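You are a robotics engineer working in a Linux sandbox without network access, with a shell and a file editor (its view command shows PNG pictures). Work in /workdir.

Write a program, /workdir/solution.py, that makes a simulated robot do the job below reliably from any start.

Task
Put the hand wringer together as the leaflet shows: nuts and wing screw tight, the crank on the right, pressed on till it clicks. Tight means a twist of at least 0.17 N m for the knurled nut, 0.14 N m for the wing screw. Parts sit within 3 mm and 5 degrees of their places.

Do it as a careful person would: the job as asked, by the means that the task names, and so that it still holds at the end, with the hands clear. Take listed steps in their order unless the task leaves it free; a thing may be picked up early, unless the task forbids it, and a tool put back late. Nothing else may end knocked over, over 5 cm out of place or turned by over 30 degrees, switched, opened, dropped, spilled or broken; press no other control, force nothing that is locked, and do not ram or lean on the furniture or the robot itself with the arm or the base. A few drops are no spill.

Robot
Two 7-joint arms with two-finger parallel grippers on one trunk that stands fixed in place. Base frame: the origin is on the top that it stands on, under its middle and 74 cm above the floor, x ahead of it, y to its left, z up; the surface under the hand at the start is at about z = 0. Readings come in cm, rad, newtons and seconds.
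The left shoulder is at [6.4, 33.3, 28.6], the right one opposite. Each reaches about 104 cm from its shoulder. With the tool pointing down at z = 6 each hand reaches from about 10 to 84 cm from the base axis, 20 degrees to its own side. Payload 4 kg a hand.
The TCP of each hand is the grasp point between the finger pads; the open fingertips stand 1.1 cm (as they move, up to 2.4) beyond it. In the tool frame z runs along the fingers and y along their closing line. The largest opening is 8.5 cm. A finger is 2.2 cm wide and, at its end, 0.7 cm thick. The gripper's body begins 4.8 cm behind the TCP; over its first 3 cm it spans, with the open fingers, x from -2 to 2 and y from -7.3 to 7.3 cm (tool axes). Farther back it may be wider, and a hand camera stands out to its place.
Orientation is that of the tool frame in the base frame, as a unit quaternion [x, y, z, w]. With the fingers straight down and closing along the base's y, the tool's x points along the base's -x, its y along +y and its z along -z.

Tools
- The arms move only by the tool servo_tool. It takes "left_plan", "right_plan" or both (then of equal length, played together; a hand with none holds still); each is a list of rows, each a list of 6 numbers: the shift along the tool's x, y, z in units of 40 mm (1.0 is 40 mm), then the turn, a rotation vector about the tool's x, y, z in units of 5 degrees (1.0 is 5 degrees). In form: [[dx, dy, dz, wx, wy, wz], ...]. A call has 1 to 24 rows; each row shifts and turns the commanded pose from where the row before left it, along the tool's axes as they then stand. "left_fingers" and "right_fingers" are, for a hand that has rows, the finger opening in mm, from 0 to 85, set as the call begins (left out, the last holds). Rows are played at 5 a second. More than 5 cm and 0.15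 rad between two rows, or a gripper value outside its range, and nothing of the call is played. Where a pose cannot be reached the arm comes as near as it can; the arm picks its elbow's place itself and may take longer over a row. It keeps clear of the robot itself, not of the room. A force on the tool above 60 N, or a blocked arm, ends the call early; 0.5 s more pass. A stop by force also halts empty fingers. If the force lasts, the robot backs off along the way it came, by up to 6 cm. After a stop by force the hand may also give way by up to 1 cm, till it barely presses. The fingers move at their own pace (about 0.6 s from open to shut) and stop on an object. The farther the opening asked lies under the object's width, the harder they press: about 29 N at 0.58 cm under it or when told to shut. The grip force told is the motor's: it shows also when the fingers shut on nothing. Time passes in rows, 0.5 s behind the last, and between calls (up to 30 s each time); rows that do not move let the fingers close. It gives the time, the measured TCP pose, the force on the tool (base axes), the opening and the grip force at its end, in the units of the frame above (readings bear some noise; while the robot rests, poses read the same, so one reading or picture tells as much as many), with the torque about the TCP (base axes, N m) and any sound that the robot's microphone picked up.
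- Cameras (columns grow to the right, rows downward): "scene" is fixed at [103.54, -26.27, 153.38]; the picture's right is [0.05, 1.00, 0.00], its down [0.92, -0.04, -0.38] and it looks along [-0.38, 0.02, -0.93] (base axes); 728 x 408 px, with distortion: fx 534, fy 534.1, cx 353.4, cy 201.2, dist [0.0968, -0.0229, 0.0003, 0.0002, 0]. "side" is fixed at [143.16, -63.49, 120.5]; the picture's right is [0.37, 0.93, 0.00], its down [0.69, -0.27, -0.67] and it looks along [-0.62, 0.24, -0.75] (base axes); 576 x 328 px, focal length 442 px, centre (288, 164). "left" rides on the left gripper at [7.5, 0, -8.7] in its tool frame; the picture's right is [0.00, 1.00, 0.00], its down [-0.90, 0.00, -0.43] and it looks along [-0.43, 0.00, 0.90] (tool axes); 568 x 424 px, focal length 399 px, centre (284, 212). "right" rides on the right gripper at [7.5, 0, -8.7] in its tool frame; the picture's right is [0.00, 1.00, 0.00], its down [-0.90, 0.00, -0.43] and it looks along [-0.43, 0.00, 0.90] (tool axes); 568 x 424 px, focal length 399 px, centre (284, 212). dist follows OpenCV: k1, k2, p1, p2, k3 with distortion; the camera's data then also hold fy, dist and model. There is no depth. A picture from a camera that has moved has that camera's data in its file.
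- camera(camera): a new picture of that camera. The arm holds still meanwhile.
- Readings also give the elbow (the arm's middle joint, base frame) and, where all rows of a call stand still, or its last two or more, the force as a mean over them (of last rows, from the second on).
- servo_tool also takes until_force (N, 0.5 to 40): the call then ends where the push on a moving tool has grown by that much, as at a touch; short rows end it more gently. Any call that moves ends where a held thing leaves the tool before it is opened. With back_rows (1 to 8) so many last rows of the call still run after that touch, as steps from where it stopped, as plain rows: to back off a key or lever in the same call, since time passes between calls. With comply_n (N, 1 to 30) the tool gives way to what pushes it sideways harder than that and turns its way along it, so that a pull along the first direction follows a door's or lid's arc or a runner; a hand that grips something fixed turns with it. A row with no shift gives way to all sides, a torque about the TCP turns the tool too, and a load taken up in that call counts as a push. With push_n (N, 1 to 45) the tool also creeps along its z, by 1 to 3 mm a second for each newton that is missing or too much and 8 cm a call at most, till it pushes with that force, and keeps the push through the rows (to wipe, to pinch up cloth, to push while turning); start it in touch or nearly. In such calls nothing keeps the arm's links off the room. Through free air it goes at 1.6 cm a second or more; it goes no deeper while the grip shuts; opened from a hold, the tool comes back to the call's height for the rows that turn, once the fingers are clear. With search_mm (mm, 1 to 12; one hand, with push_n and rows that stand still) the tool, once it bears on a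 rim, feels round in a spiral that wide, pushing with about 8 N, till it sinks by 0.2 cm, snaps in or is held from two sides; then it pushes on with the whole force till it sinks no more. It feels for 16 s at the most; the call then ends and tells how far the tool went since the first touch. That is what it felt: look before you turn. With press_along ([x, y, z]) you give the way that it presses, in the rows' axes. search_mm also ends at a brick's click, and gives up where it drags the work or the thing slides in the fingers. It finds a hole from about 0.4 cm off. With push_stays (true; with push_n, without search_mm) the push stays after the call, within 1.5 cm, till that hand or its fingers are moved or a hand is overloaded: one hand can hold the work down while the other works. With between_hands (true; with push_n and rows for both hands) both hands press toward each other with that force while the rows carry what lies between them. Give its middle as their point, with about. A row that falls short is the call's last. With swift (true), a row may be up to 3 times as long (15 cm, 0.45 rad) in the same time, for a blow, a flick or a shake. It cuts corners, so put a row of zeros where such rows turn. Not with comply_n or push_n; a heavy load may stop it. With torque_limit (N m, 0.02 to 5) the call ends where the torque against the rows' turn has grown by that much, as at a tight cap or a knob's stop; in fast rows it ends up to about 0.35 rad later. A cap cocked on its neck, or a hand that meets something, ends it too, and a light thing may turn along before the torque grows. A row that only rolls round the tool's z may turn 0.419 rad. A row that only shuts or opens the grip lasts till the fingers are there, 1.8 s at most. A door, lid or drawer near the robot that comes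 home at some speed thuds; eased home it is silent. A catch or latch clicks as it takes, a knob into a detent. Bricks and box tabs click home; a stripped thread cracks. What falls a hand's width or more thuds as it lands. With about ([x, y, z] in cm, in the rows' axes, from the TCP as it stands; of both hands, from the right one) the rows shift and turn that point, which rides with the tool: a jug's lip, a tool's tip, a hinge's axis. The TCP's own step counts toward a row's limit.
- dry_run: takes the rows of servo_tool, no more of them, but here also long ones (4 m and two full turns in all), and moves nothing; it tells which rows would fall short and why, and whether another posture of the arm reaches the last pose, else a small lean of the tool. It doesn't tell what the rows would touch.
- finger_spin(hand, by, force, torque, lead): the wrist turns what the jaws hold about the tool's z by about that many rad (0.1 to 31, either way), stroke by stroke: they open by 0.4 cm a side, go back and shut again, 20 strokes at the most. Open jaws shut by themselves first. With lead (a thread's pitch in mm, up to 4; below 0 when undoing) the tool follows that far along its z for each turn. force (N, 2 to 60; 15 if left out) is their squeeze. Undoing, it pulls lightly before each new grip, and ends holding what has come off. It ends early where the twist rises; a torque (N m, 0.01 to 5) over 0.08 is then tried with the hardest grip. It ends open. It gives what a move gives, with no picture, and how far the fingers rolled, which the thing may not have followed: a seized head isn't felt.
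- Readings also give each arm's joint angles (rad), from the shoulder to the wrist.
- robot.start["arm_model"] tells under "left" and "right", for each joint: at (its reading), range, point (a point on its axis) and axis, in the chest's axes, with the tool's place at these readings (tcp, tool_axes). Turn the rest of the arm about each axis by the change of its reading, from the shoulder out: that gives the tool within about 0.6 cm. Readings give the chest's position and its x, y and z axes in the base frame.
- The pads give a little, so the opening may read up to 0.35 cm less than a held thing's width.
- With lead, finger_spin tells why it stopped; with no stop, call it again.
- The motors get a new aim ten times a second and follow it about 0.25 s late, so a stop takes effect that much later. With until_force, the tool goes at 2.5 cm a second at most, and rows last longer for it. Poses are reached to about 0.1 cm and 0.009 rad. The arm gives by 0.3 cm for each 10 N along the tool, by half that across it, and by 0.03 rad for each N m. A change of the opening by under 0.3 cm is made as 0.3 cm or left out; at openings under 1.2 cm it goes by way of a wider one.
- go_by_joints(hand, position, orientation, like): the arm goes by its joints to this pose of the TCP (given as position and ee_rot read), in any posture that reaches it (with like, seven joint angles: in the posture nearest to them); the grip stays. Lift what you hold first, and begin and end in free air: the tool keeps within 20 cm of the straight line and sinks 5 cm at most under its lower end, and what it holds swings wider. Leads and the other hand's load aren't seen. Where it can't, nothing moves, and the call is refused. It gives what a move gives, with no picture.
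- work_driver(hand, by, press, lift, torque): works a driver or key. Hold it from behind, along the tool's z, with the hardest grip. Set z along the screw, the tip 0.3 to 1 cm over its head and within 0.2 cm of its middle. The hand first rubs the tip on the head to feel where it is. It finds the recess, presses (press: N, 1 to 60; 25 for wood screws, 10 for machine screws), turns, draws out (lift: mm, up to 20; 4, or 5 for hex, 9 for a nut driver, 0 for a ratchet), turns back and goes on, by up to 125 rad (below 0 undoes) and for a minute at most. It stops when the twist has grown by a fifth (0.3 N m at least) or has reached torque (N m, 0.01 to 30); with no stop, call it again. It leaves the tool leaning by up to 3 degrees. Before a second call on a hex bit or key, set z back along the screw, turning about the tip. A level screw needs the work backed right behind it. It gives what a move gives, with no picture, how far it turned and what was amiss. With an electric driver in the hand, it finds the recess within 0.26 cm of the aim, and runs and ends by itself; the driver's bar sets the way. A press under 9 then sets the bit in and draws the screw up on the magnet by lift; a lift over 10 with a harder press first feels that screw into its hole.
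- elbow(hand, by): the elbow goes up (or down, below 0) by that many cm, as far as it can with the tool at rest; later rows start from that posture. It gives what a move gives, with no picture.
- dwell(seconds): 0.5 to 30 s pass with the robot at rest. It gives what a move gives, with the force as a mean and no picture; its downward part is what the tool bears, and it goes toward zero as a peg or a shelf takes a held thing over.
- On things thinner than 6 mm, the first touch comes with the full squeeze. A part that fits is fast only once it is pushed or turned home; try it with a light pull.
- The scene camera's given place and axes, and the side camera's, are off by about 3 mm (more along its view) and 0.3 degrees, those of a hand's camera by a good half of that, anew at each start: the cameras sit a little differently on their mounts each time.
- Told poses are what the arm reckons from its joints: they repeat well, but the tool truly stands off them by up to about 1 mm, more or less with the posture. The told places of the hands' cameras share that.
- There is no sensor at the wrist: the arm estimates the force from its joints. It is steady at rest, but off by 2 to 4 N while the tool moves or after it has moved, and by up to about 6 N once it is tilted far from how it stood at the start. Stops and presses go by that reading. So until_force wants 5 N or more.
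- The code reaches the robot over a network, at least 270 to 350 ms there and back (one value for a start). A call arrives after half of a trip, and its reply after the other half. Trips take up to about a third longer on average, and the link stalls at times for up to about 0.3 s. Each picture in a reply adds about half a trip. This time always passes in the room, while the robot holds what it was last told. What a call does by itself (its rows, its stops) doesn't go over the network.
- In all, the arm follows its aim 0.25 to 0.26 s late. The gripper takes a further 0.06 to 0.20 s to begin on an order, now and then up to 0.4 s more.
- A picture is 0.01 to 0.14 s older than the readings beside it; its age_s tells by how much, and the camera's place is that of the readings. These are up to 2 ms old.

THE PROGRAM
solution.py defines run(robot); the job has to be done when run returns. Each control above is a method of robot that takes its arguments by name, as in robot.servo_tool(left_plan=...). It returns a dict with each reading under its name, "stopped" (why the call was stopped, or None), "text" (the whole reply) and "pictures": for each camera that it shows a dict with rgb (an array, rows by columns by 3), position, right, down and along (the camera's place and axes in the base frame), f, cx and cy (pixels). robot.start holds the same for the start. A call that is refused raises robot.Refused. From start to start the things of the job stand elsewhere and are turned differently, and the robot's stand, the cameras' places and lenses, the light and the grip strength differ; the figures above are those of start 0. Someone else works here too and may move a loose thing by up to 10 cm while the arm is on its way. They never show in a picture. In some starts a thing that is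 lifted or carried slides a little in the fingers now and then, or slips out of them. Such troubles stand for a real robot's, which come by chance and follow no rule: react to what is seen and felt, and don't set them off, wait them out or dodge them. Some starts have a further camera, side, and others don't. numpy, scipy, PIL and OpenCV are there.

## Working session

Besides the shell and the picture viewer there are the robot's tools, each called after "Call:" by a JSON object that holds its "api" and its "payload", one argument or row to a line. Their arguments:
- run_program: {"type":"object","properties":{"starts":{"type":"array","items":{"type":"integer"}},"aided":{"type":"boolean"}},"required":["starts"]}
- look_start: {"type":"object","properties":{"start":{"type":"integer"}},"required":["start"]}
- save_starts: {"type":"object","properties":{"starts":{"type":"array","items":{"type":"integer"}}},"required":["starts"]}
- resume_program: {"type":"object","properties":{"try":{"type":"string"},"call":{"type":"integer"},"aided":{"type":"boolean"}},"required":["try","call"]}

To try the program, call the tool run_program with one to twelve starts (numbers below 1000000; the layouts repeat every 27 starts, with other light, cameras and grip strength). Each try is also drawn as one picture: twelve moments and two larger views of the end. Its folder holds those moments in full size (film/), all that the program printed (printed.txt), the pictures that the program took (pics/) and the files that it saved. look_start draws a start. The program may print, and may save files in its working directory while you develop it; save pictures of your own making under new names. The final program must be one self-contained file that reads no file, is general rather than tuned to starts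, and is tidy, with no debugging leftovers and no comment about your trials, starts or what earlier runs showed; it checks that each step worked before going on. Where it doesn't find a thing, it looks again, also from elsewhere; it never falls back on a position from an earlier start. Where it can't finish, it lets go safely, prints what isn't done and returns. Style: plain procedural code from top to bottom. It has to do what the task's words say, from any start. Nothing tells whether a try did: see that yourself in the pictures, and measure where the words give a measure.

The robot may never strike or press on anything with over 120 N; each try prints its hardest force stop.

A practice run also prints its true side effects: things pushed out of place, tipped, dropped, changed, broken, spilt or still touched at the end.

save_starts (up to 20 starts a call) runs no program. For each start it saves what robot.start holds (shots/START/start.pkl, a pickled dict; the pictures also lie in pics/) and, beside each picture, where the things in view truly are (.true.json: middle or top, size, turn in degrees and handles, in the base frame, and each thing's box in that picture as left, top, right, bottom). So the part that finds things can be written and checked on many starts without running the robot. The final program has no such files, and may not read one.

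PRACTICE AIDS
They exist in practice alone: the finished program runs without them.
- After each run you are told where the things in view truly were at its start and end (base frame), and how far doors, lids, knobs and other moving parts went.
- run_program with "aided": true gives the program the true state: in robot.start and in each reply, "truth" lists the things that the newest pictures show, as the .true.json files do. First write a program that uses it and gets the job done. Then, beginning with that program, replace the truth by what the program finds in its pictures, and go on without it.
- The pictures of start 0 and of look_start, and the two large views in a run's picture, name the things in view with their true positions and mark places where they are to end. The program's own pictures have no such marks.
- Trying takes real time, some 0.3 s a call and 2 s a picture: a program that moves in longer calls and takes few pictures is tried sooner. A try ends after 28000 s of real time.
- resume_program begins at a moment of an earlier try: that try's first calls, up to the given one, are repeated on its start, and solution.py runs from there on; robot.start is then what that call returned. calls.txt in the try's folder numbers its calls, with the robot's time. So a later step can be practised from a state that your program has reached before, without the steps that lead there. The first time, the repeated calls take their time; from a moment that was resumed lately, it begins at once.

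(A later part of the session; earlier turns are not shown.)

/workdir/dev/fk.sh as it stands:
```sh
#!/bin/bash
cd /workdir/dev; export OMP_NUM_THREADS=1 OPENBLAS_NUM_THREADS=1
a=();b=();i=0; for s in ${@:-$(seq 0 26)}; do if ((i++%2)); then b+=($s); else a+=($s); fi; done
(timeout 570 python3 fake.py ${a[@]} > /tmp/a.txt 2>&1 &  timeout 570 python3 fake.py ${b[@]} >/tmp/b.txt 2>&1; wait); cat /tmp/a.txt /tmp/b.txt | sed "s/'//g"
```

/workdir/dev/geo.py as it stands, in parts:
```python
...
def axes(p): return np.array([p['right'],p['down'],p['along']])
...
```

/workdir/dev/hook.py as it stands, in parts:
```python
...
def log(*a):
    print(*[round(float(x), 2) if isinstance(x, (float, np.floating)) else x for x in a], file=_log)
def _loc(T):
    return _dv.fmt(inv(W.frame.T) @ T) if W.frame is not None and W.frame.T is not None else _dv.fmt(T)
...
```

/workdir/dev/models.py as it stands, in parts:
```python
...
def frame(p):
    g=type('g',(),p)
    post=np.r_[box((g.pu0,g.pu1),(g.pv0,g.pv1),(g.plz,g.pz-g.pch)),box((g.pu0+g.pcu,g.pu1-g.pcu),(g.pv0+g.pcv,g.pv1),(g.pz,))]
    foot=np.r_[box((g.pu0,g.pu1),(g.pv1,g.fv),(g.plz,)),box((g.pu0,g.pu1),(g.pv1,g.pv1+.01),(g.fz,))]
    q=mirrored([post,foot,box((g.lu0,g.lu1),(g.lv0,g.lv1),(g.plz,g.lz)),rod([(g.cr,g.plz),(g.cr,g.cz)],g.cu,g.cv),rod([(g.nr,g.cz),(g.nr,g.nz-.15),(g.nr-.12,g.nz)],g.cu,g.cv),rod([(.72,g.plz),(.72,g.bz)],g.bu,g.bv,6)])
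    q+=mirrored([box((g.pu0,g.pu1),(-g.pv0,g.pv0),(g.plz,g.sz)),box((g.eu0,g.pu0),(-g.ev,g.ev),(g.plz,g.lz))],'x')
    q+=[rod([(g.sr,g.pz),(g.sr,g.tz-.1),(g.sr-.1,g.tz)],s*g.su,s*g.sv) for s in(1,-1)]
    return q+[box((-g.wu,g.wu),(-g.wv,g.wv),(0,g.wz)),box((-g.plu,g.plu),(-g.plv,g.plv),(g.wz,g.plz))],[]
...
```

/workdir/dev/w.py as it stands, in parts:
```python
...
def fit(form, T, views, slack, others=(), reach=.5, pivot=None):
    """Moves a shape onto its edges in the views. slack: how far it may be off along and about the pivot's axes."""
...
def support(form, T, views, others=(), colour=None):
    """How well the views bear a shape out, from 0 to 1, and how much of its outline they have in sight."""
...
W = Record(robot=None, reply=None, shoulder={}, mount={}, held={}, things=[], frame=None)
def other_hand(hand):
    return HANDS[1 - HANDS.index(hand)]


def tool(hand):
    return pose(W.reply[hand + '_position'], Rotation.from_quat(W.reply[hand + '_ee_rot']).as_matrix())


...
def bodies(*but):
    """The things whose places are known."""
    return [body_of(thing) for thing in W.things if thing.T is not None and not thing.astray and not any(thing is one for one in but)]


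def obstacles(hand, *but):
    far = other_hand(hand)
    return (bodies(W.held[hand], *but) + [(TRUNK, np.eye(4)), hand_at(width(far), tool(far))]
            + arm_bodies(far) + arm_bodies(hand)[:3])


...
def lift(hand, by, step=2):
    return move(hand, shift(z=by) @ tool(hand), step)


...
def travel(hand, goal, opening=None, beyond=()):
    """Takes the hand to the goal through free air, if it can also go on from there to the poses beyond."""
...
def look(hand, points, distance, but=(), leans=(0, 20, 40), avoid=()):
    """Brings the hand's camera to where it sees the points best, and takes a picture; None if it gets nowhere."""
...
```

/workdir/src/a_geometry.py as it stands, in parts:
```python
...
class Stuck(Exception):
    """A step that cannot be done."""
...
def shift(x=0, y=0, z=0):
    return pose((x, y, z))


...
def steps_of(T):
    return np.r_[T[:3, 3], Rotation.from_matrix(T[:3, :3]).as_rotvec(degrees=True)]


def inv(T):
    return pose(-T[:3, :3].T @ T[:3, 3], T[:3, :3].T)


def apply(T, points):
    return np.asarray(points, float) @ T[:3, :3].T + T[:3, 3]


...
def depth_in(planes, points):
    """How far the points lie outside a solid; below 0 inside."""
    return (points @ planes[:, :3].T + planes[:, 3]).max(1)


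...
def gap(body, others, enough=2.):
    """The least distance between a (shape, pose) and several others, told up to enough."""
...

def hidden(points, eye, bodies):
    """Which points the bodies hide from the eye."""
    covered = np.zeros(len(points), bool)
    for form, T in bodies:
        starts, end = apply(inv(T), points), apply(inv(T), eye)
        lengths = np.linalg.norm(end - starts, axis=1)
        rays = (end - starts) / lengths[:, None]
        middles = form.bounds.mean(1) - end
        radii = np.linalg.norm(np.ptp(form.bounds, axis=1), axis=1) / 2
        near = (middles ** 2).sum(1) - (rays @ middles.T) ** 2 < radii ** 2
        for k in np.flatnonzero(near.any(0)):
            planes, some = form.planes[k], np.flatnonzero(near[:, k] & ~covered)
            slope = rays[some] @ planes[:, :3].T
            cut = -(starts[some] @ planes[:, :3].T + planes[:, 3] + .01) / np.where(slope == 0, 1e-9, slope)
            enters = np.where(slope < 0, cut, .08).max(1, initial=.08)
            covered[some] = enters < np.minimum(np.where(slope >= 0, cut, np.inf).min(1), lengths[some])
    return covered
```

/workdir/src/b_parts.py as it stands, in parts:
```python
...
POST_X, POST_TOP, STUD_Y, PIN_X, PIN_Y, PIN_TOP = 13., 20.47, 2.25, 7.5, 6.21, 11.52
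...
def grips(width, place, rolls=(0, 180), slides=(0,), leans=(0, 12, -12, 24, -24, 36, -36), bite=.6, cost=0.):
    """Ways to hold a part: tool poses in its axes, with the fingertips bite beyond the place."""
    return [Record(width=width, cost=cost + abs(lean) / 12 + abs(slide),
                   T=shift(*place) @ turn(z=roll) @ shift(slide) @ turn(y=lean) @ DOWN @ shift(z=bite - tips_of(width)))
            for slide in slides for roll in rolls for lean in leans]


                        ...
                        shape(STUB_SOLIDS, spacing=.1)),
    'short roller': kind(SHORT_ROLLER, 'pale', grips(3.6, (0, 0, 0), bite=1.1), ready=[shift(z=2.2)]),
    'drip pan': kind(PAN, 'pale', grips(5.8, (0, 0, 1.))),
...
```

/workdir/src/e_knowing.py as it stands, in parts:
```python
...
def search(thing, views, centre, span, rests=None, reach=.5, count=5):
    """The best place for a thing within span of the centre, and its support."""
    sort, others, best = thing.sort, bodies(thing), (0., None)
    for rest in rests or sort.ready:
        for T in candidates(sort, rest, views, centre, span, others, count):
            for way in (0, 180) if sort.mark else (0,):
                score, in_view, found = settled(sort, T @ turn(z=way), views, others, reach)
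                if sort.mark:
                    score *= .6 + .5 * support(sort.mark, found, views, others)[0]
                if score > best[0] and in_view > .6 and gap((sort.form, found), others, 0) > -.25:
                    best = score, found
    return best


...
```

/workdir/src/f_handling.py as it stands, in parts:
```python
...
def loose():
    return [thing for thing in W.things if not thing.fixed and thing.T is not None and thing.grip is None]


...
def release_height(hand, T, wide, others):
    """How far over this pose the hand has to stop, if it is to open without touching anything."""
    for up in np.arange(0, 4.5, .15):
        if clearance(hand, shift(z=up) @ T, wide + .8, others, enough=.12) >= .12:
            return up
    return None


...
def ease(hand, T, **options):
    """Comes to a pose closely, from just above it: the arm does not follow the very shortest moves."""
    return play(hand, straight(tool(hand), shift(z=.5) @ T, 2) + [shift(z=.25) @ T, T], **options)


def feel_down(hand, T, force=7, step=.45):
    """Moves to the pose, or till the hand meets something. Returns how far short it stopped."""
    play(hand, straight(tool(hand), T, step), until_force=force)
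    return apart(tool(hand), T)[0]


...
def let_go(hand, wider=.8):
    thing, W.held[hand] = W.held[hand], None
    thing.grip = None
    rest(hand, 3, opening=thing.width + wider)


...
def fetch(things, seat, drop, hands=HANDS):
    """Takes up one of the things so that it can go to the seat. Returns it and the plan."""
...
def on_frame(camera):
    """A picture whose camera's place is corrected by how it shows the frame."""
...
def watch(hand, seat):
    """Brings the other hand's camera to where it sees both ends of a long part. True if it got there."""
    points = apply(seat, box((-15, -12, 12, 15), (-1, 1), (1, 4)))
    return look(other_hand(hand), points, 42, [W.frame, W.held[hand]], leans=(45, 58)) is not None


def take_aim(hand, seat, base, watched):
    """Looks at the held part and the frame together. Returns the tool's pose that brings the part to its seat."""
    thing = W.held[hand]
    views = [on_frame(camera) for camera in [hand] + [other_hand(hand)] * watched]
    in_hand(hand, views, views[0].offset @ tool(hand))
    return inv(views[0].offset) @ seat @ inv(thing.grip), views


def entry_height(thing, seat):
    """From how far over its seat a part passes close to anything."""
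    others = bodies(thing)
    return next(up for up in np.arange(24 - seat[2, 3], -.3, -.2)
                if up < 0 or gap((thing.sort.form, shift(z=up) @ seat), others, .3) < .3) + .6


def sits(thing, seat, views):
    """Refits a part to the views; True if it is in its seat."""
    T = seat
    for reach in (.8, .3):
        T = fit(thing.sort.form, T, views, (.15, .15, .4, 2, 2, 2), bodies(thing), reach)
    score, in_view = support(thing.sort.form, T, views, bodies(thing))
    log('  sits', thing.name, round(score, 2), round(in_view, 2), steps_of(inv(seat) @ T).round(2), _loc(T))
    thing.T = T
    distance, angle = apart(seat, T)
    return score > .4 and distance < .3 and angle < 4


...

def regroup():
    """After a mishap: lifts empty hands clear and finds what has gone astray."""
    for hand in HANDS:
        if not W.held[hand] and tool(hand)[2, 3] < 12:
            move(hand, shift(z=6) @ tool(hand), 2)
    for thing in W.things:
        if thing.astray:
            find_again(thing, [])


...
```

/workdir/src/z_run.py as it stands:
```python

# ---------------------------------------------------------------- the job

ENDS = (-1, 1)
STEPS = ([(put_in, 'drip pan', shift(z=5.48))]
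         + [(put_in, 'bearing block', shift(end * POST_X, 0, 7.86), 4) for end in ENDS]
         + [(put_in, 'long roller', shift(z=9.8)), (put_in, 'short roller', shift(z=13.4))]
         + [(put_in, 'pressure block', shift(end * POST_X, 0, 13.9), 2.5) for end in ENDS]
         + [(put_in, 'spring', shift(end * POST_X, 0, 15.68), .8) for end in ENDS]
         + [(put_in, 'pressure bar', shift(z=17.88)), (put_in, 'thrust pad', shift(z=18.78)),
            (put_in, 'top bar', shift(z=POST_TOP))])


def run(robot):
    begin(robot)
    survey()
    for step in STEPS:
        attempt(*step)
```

View /workdir/v/a.png

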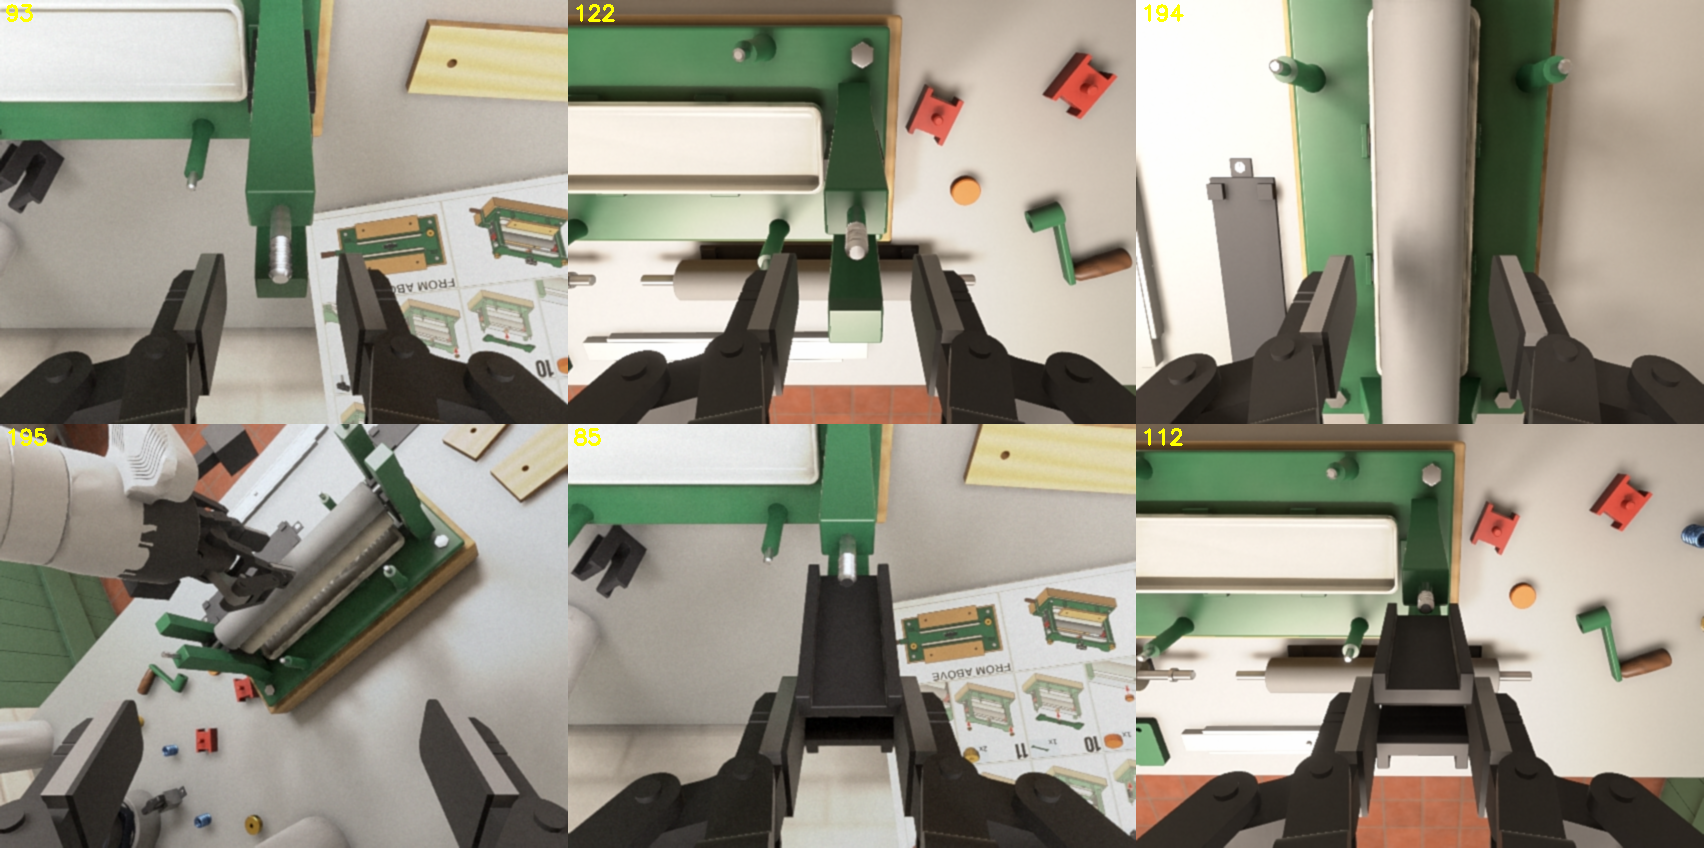

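```bash
cd /workdir && V=1 dev/lg.sh 013_start20 3 4 | grep -A3 'right_fingers: 29\|left_fingers: 29' | cut -c1-150; dev/lg.sh 013_start20 3 3 | grep 'in hand' | cut -c1-80
python3 - <<'E'
p='src/a_geometry.py';s=open(p).read()
s=s.replace('''def hidden(points''','''def overlap(body, others):
    """The share of a body that lies inside others."""
    inside = np.zeros(len(body[0].inner), bool)
    for form, T in others:
        points = apply(inv(T) @ body[1], body[0].inner)
        for planes in form.planes if ((points > form.low) & (points < form.high)).all(1).any() else ():
            inside |= depth_in(planes, points) < 0
    return inside.mean()


def hidden(points''')
open(p,'w').write(s)

p='src/e_knowing.py';s=open(p).read()
s=s.replace("gap((sort.form, found), others, 0) > -.25","overlap((sort.form, found), others) < .12")
open(p,'w').write(s)

p='src/b_parts.py';s=open(p).read()
s=s.replace("grips(3.6, (0, 0, 0), bite=1.1), ready","grips(3.6, (0, 0, 0), slides=(0, 1.3, -1.3), bite=1.1), ready")
open(p,'w').write(s)

p='src/f_handling.py';s=open(p).read()
i=s.index("def sits(");j=s.index("def regroup")
s=s[:i]+'''def sits(thing, seat, hand, views):
    """Whether a part shows in its seat, in these views or in others from better places."""
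    form, others, tried = thing.sort.form, bodies(thing), []
    for _ in range(3):
        T = fit(form, seat, views, (.08, .08, .06, .5, .5, .7), others, .25)
        score, in_view = support(form, T, views, others)
        higher = max(support(form, shift(z=up) @ T, views, others)[0] for up in (.5, .8, 1.2))
        log('  sits', thing.name, round(score, 2), round(in_view, 2), 'higher', round(higher, 2), steps_of(inv(seat) @ T).round(2), _loc(T))
        if in_view > .45 and score > max(.5, higher):
            thing.T = T
            return True
        if not look(hand, apply(seat, form.inner), 16 + 1.5 * form.radius, [thing], (0, 20, 40, 55), tried):
            break
        tried.append(tool(hand))
        views = [on_frame(hand)]
    return False


def lower(hand, goal, force):
    """Lowers the held part to the goal. Returns how far short of it something holds the part up."""
    short = np.inf
    for _ in range(4):
        before, short = short, feel_down(hand, goal, force, .3)
        if short < .25 or short > before - .15:
            break
    return short


def put_in(name, seat, drop=.01, base=None):
    """Fetches a part and lowers it into its seat, given in the wringer's axes."""
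    things = [thing for thing in loose() if thing.name == name]
    thing, plan = fetch(things, W.frame.T @ seat, drop)
    hand, seat = plan.hand, plan.target
    entry = entry_height(thing, seat)
    goal = seat @ inv(thing.grip)
    stop = release_height(hand, goal, thing.width, obstacles(hand))
    top = max(entry, POST_TOP + 1.5 - apply(seat, thing.sort.form.corners)[:, 2].min())
    log('entry', entry, 'stop', stop, 'top', top)
    if not travel(hand, shift(z=top + 1.5) @ goal, beyond=[shift(z=stop) @ goal]):
        raise Stuck(f'there is no way to carry the {name}')
    watched = bool(thing.sort.form.radius > 5 and watch(hand, seat))
    if top > entry + 1:
        goal, _ = take_aim(hand, seat, base, watched)
        ease(hand, shift(z=top) @ goal)
        lower(hand, shift(z=entry) @ goal, 8)
    else:
        ease(hand, shift(z=entry) @ goal)
    for _ in range(3):
        goal, _ = take_aim(hand, seat, base, watched)
        error = steps_of(inv(thing.grip) @ inv(tool(hand)) @ shift(z=entry) @ goal @ thing.grip)
        log('  error', error.round(2))
        if np.linalg.norm(error[:2]) + np.radians(abs(error[5])) * thing.sort.form.radius < .08:
            break
        ease(hand, shift(z=entry) @ goal)
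    short = lower(hand, shift(z=stop - .15) @ goal, 7)
    log('  short', short)
    take_aim(hand, seat, base, watched)
    log('  at', _loc(thing.T))
    let_go(hand)
    thing.T = seat
    lift(hand, 5, 1)
    sits(thing, seat, hand, [on_frame(camera) for camera in [hand] + [other_hand(hand)] * watched])
    thing.fixed = True


'''+s[j:]
open(p,'w').write(s)
p='src/z_run.py';s=open(p).read()
s=s.replace("z=9.8)","z=9.75)").replace("z=13.4)","z=13.35)").replace("0, 13.9)","0, 13.85)").replace("15.68","15.63").replace("17.88","17.83").replace("18.78","18.73")
open(p,'w').write(s)
E
sed -i 's/^w.support=.*/w.support=lambda *a,**k:(1.,1.)\nw.sits=lambda *a:True/' dev/fake.py; dev/build.sh x_a; dev/fk.sh 2 9 20 4
```

```text
#131 260.9 {right: 3, right_fingers: 29.000000000000004} [-27.06 -13.25 3.45] [-179.89 0.36 -179.79] F[-0.6, 0.4, 1.2] w3.55 g17.8 
#132 262.5 {right: 4} [-26.97 -13.22 7.33] [-179.89 0.36 -179.79] F[0.0, -1.1, -2.8] w3.55 g17.9 
p133 in hand [0.66 0.28] [-0.01 0. -0.14 0. 1.55 0. ]
entry 6.59 stop 0.0 top 13.96
--
#168 316.4 {left: 3, left_fingers: 29.000000000000004} [9.17 -13.28 3.36] [179.86 -11.93 179.92] F[0.9, 0.7, 2.8] w3.55 g20.5 
#169 318.0 {left: 4} [9.28 -13.22 7.37] [-179.59 -11.85 179.13] F[0.0, -1.6, -4.5] w3.55 g20.4 
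p170 in hand [0.98 0.3 ] [-0.01 0. 0.01 0. 0.05 -0. ]
entry 2.99 stop 0.0 top 10.36
p133 in hand [0.66 0.28] [-0.01 0. -0.14 0. 1.55 0. ]
 in hand [0.81 0.56] [-0.01 0. 0.1 0. -1.19 0. ]
 in hand [0.7 0.72] [0.02 0. 0.05 0. -0.3 0. ]
 in hand [0.78 0.7 ] [-0.02 0. -0.03 0. 0.15 0. ]
 in hand [0.71 0.7 ] [0.06 0. 0.1 0. 0.13 0. ]
 in hand [0.76 0.65] [-0.04 0. -0.08 0. 0.15 -0. ]
2 ok sim 428 pics 92 cpu 7 [r:pressure block]
20 ok sim 428 pics 92 cpu 6 [r:pressure block]
9 ok sim 420 pics 89 cpu 6 []
4 ok sim 468 pics 92 cpu 8 [r:bearing block]
```

```bash
cd /workdir && ls && ls src dev && wc -l src/*.py
```

```text
dev
pics
runs
shots
solution.py
src
start0
v
dev:
__pycache__
build.sh
cfg.json
dimfit.py
dv.py
fake.py
fake_more.py
fitfing.py
fitgeo.py
fk.sh
geo.pkl
geo.py
hook.py
kin.py
layouts.pkl
lg.sh
lib.py
mklay.py
models.py
montage.py
show.py
t1.py
t2.py
t3.py
t4.py
t5.py
t6.py
truth.py
vis.py
w.py
x_a.py
x_b.py
x_survey.py

src:
a_geometry.py
b_parts.py
c_seeing.py
d_moving.py
e_knowing.py
f_handling.py
z_run.py
  192 src/a_geometry.py
  124 src/b_parts.py
  216 src/c_seeing.py
  251 src/d_moving.py
  133 src/e_knowing.py
  324 src/f_handling.py
   18 src/z_run.py
 1258 total
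```

```bash
cd /workdir && cat src/a_geometry.py src/b_parts.py
```

```text
"""Puts the hand wringer together as its leaflet shows.

Lengths are in cm and angles in degrees; a pose is a 4 x 4 matrix in the robot's base frame.
The wringer's own axes: x to its right (the crank's end), y to its back, z up from the table.
"""
import itertools
from functools import lru_cache
from types import SimpleNamespace as Record

import cv2
import numpy as np
from scipy.spatial import ConvexHull
from scipy.spatial.transform import Rotation


class Stuck(Exception):
    """A step that cannot be done."""


class Mishap(Exception):
    """Something went otherwise than planned; the step can be tried again."""


# ---------------------------------------------------------------- poses

def unit(vectors):
    vectors = np.asarray(vectors, float)
    return vectors / (np.linalg.norm(vectors, axis=-1, keepdims=True) + 1e-12)


def pose(position=(0, 0, 0), rotation=np.eye(3)):
    T = np.eye(4)
    T[:3, :3], T[:3, 3] = rotation, position
    return T


def shift(x=0, y=0, z=0):
    return pose((x, y, z))


def turn(x=0, y=0, z=0):
    return pose(rotation=cv2.Rodrigues(np.radians([x, y, z]))[0])


def twist(step):
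    """The pose made of a shift and a rotation vector; steps_of undoes it."""
    return shift(*step[:3]) @ turn(*step[3:])


def steps_of(T):
    return np.r_[T[:3, 3], Rotation.from_matrix(T[:3, :3]).as_rotvec(degrees=True)]


def inv(T):
    return pose(-T[:3, :3].T @ T[:3, 3], T[:3, :3].T)


def apply(T, points):
    return np.asarray(points, float) @ T[:3, :3].T + T[:3, 3]


def apart(A, B):
    """Distance and angle between two poses."""
    step = steps_of(inv(A) @ B)
    return np.linalg.norm(step[:3]), np.linalg.norm(step[3:])


def bearing_of(vector):
    return np.degrees(np.arctan2(vector[1], vector[0]))


def aligned(axis):
    """The shortest turn that brings z onto the axis."""
    normal = np.cross((0, 0, 1), unit(axis))
    return turn(*unit(normal + (1e-9, 0, 0)) * np.degrees(np.arccos(np.clip(unit(axis)[2], -1, 1))))


DOWN = turn(x=180)


# ---------------------------------------------------------------- shapes: unions of convex solids

def box(xs, ys, zs):
    return np.array(list(itertools.product(xs, ys, zs)), float)


def rod(profile, x=0, y=0, sides=24):
    """An upright round solid from its (radius, height) pairs."""
    angles = (np.arange(sides) + .5) * 2 * np.pi / sides
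    return np.concatenate([np.c_[x + r * np.cos(angles), y + r * np.sin(angles), np.full(sides, z)]
                           for r, z in profile])


def along_x(corners):
    return corners[:, [2, 0, 1]]


def mirrored(solids, axes='xy'):
    for axis in axes:
        solids = solids + [corners * np.where(np.arange(3) == 'xy'.index(axis), -1, 1) for corners in solids]
    return solids


def depth_in(planes, points):
    """How far the points lie outside a solid; below 0 inside."""
    return (points @ planes[:, :3].T + planes[:, 3]).max(1)


def shape(solids, holes=(), spacing=.25):
    """The solids' planes, and points along their outer edges. holes are (x, y, z, radius) in upper faces."""
    planes, edges = [], []
    for corners in solids:
        hull = ConvexHull(corners)
        planes.append(np.unique(hull.equations.round(5), axis=0))
        normals = hull.equations[:, :3]
        for face, neighbours in enumerate(hull.neighbors):
            for k, other in enumerate(neighbours):
                if other > face and normals[face] @ normals[other] < .9995:
                    a, b = corners[np.delete(hull.simplices[face], k)]
                    count = max(1, round(np.linalg.norm(b - a) / spacing))
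                    edges += [(a + (b - a) * (i + .5) / count, unit(b - a), normals[face], normals[other])
                              for i in range(count)]
    points, tangents, ones, others = np.array(edges).transpose(1, 0, 2)
    cosine = (ones * others).sum(1)
    outer = np.ones(len(points), bool)
    for one, other in ((ones, others), (others, ones)):
        onward = unit(one - cosine[:, None] * other)
        for probe in (points + .03 * onward - .004 * other, points + .03 * one):
            for solid in planes:
                outer &= depth_in(solid, probe) > 0
    edges = list(np.array(edges)[outer])
    for x, y, z, radius in holes:
        edges += [(spoke * radius + (x, y, z), np.cross(spoke, (0, 0, 1)), (0, 0, 1), (0, 0, 1))
                  for spoke in rod([(1, 0)], sides=12)]
    points, tangents, ones, others = np.array(edges).transpose(1, 0, 2)
    cosine = (ones * others).sum(1)
    corners = np.concatenate(solids)
    low, high = corners.min(0), corners.max(0)
    inner = np.random.default_rng(0).uniform(low, high, (12000, 3))
    inner = inner[np.min([depth_in(solid, inner) for solid in planes], 0) < -.05][:80]
    return Record(planes=planes, bounds=np.array([(s.min(0), s.max(0)) for s in solids]), corners=corners,
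                  middle=(low + high) / 2, radius=np.linalg.norm(high - low) / 2, low=low, high=high,
                  points=points, tangents=tangents, ones=ones, others=others, inner=inner,
                  sharp=(cosine < .8) | (cosine > .9999))


def gap(body, others, enough=2.):
    """The least distance between a (shape, pose) and several others, told up to enough."""
    least = enough
    for other in others:
        if np.linalg.norm(apply(body[1], body[0].middle) - apply(other[1], other[0].middle)) \
                > body[0].radius + other[0].radius + least:
            continue
        for (one, A), (two, B) in ((body, other), (other, body)):
            points = apply(inv(B) @ A, one.points)
            points = points[((points > two.low - least) & (points < two.high + least)).all(1)]
            if len(points):
                close = ((points.max(0) > two.bounds[:, 0] - least) & (points.min(0) < two.bounds[:, 1] + least))
                for k in np.flatnonzero(close.all(1)):
                    least = min(least, depth_in(two.planes[k], points).min())
    return least


def overlap(body, others):
    """The share of a body that lies inside others."""
    inside = np.zeros(len(body[0].inner), bool)
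    for form, T in others:
        points = apply(inv(T) @ body[1], body[0].inner)
        for planes in form.planes if ((points > form.low) & (points < form.high)).all(1).any() else ():
            inside |= depth_in(planes, points) < 0
    return inside.mean()


def hidden(points, eye, bodies):
    """Which points the bodies hide from the eye."""
    covered = np.zeros(len(points), bool)
    for form, T in bodies:
        starts, end = apply(inv(T), points), apply(inv(T), eye)
        lengths = np.linalg.norm(end - starts, axis=1)
        rays = (end - starts) / lengths[:, None]
        middles = form.bounds.mean(1) - end
        radii = np.linalg.norm(np.ptp(form.bounds, axis=1), axis=1) / 2
        near = (middles ** 2).sum(1) - (rays @ middles.T) ** 2 < radii ** 2
        for k in np.flatnonzero(near.any(0)):
            planes, some = form.planes[k], np.flatnonzero(near[:, k] & ~covered)
            slope = rays[some] @ planes[:, :3].T
            cut = -(starts[some] @ planes[:, :3].T + planes[:, 3] + .01) / np.where(slope == 0, 1e-9, slope)
            enters = np.where(slope < 0, cut, .08).max(1, initial=.08)
            covered[some] = enters < np.minimum(np.where(slope >= 0, cut, np.inf).min(1), lengths[some])
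    return covered


# ---------------------------------------------------------------- the wringer and the robot, as shapes

POST_X, POST_TOP, STUD_Y, PIN_X, PIN_Y, PIN_TOP = 13., 20.47, 2.25, 7.5, 6.21, 11.52

FRAME = shape(
    [box((-15.95, 15.95), (-7.97, 7.97), (0, 4.25)), box((-15.15, 15.15), (-7.35, 7.35), (4.25, 5.48))]
    + mirrored([np.r_[box((12.03, 13.97), (1.32, 3.07), (5.4, 19.98)), box((12.03, 13.97), (1.58, 3.07), (POST_TOP,))],
                np.r_[box((12.03, 13.97), (3.07, 4.18), (5.4,)), box((12.03, 13.97), (3.07, 3.08), (8.84,))],
                box((3.04, 4.96), (3.07, 3.42), (5.4, 6.)),
                rod([(.59, 5.4), (.59, 10.14)], PIN_X, PIN_Y),
                rod([(.29, 10.14), (.29, 11.37), (.17, PIN_TOP)], PIN_X, PIN_Y, 12),
                rod([(.72, 5.4), (.72, 5.98)], 13.5, 5.8, 6)])
    + mirrored([box((12.03, 13.97), (-1.32, 1.32), (5.4, 7.86)), box((11.18, 12.03), (-1.18, 1.18), (5.4, 6.))], 'x')
    + [rod([(.3, POST_TOP), (.3, 22.63), (.2, 22.73)], end * POST_X, end * STUD_Y, 12) for end in (1, -1)],
    spacing=.4)
LEAFLET = shape([apply(turn(x=60), box((-21, 21), (0, 30.2), (-.2, 0)))], spacing=1.)
PAN = shape([np.concatenate(mirrored([rod([(.5, 0), (.5, 1.57)], 10.5, 2.4)]))], spacing=.3)
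BEARING = shape([box((-1.45, 1.45), (-1.24, 1.24), (0, 1.4))]
                + mirrored([np.r_[box((-1.45, 1.45), (.55, 1.24), (1.4,)), box((-1.45, 1.45), (.7, 1.24), (5.65,))]], 'y')
                + mirrored([box((1.07, 1.45), (1.24, 1.79), (0, 5.65))]), spacing=.2)
ROLLER_SOLIDS = [along_x(rod([(1.7, -11.36), (1.8, -11.26), (1.8, 11.26), (1.7, 11.36)], sides=32)),
                 along_x(rod([(.49, -14.75), (.49, 14.75)], sides=16))]
STUB_SOLIDS = [along_x(rod([(.73, 14.68), (.73, 15.)], sides=16)), along_x(rod([(.49, 15.), (.49, 16.73)], sides=16))]
SHORT_ROLLER, LONG_ROLLER = shape(ROLLER_SOLIDS, spacing=.4), shape(ROLLER_SOLIDS + STUB_SOLIDS, spacing=.4)
BLOCK = shape([box((-1.45, 1.45), (-1.24, 1.24), (0, 1.78)), rod([(.35, 1.78), (.35, 2.88), (.25, 3.)], sides=16)]
              + mirrored([box((1.07, 1.45), (1.24, 1.79), (0, 1.78))]), spacing=.2)
SPRING = shape([rod([(.84, 0), (.84, 2.2)])], spacing=.2)
BAR = shape([box((-14.47, 14.47), (-1.14, 1.14), (0, .9)), box((-11.9, 11.9), (-1.66, 1.66), (0, .9)),
             rod([(.25, .9), (.25, 1.5)], sides=12)])
PAD = shape([rod([(1.17, 0), (1.17, 1.)])], spacing=.2)
TOP_BAR = shape([box((-9.55, 9.55), (-1.65, 1.65), (0, 1.15)), rod([(1.15, 1.15), (1.15, 2.)])]
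                + mirrored([np.r_[box((9.55,), (-1.65, 1.65), (0, 1.15)), box((11.5, 14.52), (-3.09, 3.09), (0, 1.15))]], 'x'),
                [(0, 0, 2., .43), (POST_X, STUD_Y, 1.15, .34), (-POST_X, -STUD_Y, 1.15, .34)])
NUT = shape([rod([(.85, 0), (.85, .55)]), rod([(1.23, .55), (1.23, 1.6)])], [(0, 0, 1.6, .33)], spacing=.2)
WING_SCREW = shape([rod([(.86, 0), (.86, 2.3)]), box((-2.07, 2.07), (-.53, .53), (1.06, 2.25)),
                    rod([(.4, -2.5), (.4, 0)], sides=12)], spacing=.2)
HOLDER = shape([box((-1.18, 1.18), (-1.18, 1.18), (0, 3.15))])
BOARD = shape([box((-10, 10), (-2.6, 2.6), (0, 1.1))], [(PIN_X, 0, 1.1, .34), (-PIN_X, 0, 1.1, .34)])
CRANK = shape([along_x(rod([(.98, 0), (.98, 2.61)])), box((2., 2.58), (0, 7.55), (-.6, .6)),
               along_x(rod([(.76, 2.58), (.98, 5.), (.96, 7.25), (.7, 7.5)], 6.81))], spacing=.2)
CRANK.inner = np.r_[box((.5, 1.3, 2.1), (-.5, 0, .5), (0,)), box((2.3,), np.arange(1, 6, .33), (.2,))]
CRADLE = shape([box((-10, 10), (-2.5, 2.5), (0, .4))] + mirrored([box((8.2, 9.4), (1, 2.4), (.4, 1.5))]), spacing=.5)

HANDS = ('right', 'left')
OPEN, UPPER_ARM, FOREARM, WRIST = 8.5, 42.1, 31.4, 31.
CAMERA = pose((7.5, 0, -8.7), Rotation.from_matrix([[0, -.9026, -.4304], [1, 0, 0], [0, -.4304, .9026]]).as_matrix())
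TRUNK = shape([rod([(4.6, 0), (4.6, 3), (3.4, 10)], sides=12), rod([(2.6, 10), (2.6, 90)], sides=12)], spacing=1.)
LIMB = shape([rod([(2.5, -4.6), (4.8, -2), (4.8, 14), (2.5, 16.6)], sides=10)], spacing=2.)


def tips_of(opening):
    """How far the fingertips stand beyond the TCP."""
    return np.sqrt(5.75 ** 2 - (opening / 2 - .57) ** 2) - 3.32


def finger(inner, outer, tip, half=1.1):
    angles = np.radians([0, 22.5, 45, 67.5, 90])
    outline = [(half, tip - 3.73)] + list(zip(half - .48 + .48 * np.cos(angles), tip - .48 + .48 * np.sin(angles)))
    return np.concatenate([box((-x, x), (inner, outer), (z,)) for x, z in outline])


@lru_cache(None)
def hand_shape(millimetres):
    """The gripper at this opening, with its camera and the wrist, in the tool frame."""
    y, tip = millimetres / 20, tips_of(millimetres / 10)
    pivot = tip - 4.43

    def link(half, *joints):
        return np.concatenate([along_x(rod([(.6, -half), (.6, half)], *joint, sides=8)) for joint in joints])

    return shape(mirrored([finger(y, y + .68, tip),
                           np.r_[box((-.8, .8), (y + .6,), (tip - .4,)), box((-.8, .8), (y + .6, y + 1.35), (tip - 1.6, pivot))],
                           link(1.95, (y + .75, pivot), (1.27, -7.75)),
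                           link(1.4, (y + .75, pivot), (y + 2.65, pivot - .4), (6.3, -6.2 - .62 * y), (3.1, -8.4))], 'y')
                 + [np.r_[box((-2, 2), (-2, 2), (-4.8,)), box((-2, 2), (-4.2, 4.2), (-7.8,))],
                    rod([(4.2, -7.8), (4.8, -14), (4.8, -36)], sides=12), box((-5.5, -3), (-2, 2), (-8.3, -12.2)),
                    box((3, 10), (-1.4, 1.4), (-9.4, -12)), box((8, 10), (-1.4, 1.4), (-8.2, -9.4)),
                    box((3.3, 8.2), (-4.7, 4.7), (-13.3, -17))], spacing=.5)


def hand_at(opening, T):
    return hand_shape(round(min(opening, OPEN) * 10)), T


def resting(form, **angles):
    """A shape turned so, on the table."""
    return shift(z=-apply(turn(**angles), form.corners)[:, 2].min()) @ turn(**angles)


def grips(width, place, rolls=(0, 180), slides=(0,), leans=(0, 12, -12, 24, -24, 36, -36), bite=.6, cost=0.):
    """Ways to hold a part: tool poses in its axes, with the fingertips bite beyond the place."""
    return [Record(width=width, cost=cost + abs(lean) / 12 + abs(slide),
                   T=shift(*place) @ turn(z=roll) @ shift(slide) @ turn(y=lean) @ DOWN @ shift(z=bite - tips_of(width)))
            for slide in slides for roll in rolls for lean in leans]


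def kind(form, colour, holds=(), turns=2, ready=(np.eye(4),), mark=None):
    """turns: how often it looks the same in a turn (0: always); ready: how it is laid out; mark: what tells it apart."""
    return Record(form=form, colour=colour, holds=holds, turns=turns, ready=ready, mark=mark)


ACROSS, ALL_ROUND, ASIDE = (90, 270), range(0, 360, 15), (0, .45, -.45)
KINDS = {
    'frame': kind(FRAME, 'green'),
    'leaflet': kind(LEAFLET, 'print', turns=1, ready=[shift(z=.6)]),
    'cradle': kind(CRADLE, 'black'),
    'holder': kind(HOLDER, 'black'),
    'top bar': kind(TOP_BAR, 'green', grips(3.3, (0, 0, .85))),
    'feed board': kind(BOARD, 'wood', grips(5.2, (0, 0, .85))),
    'long roller': kind(LONG_ROLLER, 'pale', grips(3.6, (0, 0, 0), bite=1.1), 1, [shift(z=2.2)],
                        shape(STUB_SOLIDS, spacing=.1)),
    'short roller': kind(SHORT_ROLLER, 'pale', grips(3.6, (0, 0, 0), slides=(0, 1.3, -1.3), bite=1.1), ready=[shift(z=2.2)]),
    'drip pan': kind(PAN, 'pale', grips(5.8, (0, 0, 1.))),
    'pressure bar': kind(BAR, 'pale', grips(3.35, (0, 0, .8))),
    'crank': kind(CRANK, 'green', (), 1, [resting(CRANK), resting(CRANK, x=180)]),
    'pressure block': kind(BLOCK, 'red', grips(2.9, (0, 0, 1.1), ACROSS) + grips(3.58, (0, 0, 1.1), slides=(1, -1), cost=2)),
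    'spring': kind(SPRING, 'blue', grips(1.7, (0, 0, 1.6), ALL_ROUND, ASIDE), 0),
    'thrust pad': kind(PAD, 'orange', grips(2.35, (0, 0, .85), ALL_ROUND, ASIDE), 0),
    'knurled nut': kind(NUT, 'brass', grips(2.46, (0, 0, 1.1), ALL_ROUND, ASIDE), 0),
    'bearing block': kind(BEARING, 'black', grips(2.9, (0, 0, 4.95), ACROSS) + grips(3.58, (0, 0, 4.5), slides=(1, -1), cost=2)),
    'wing screw': kind(WING_SCREW, 'black', grips(1.72, (0, 0, 1.5)), ready=[shift(z=3.15)]),
}
PAIRS = ('feed board', 'pressure block', 'spring', 'knurled nut', 'bearing block')
```

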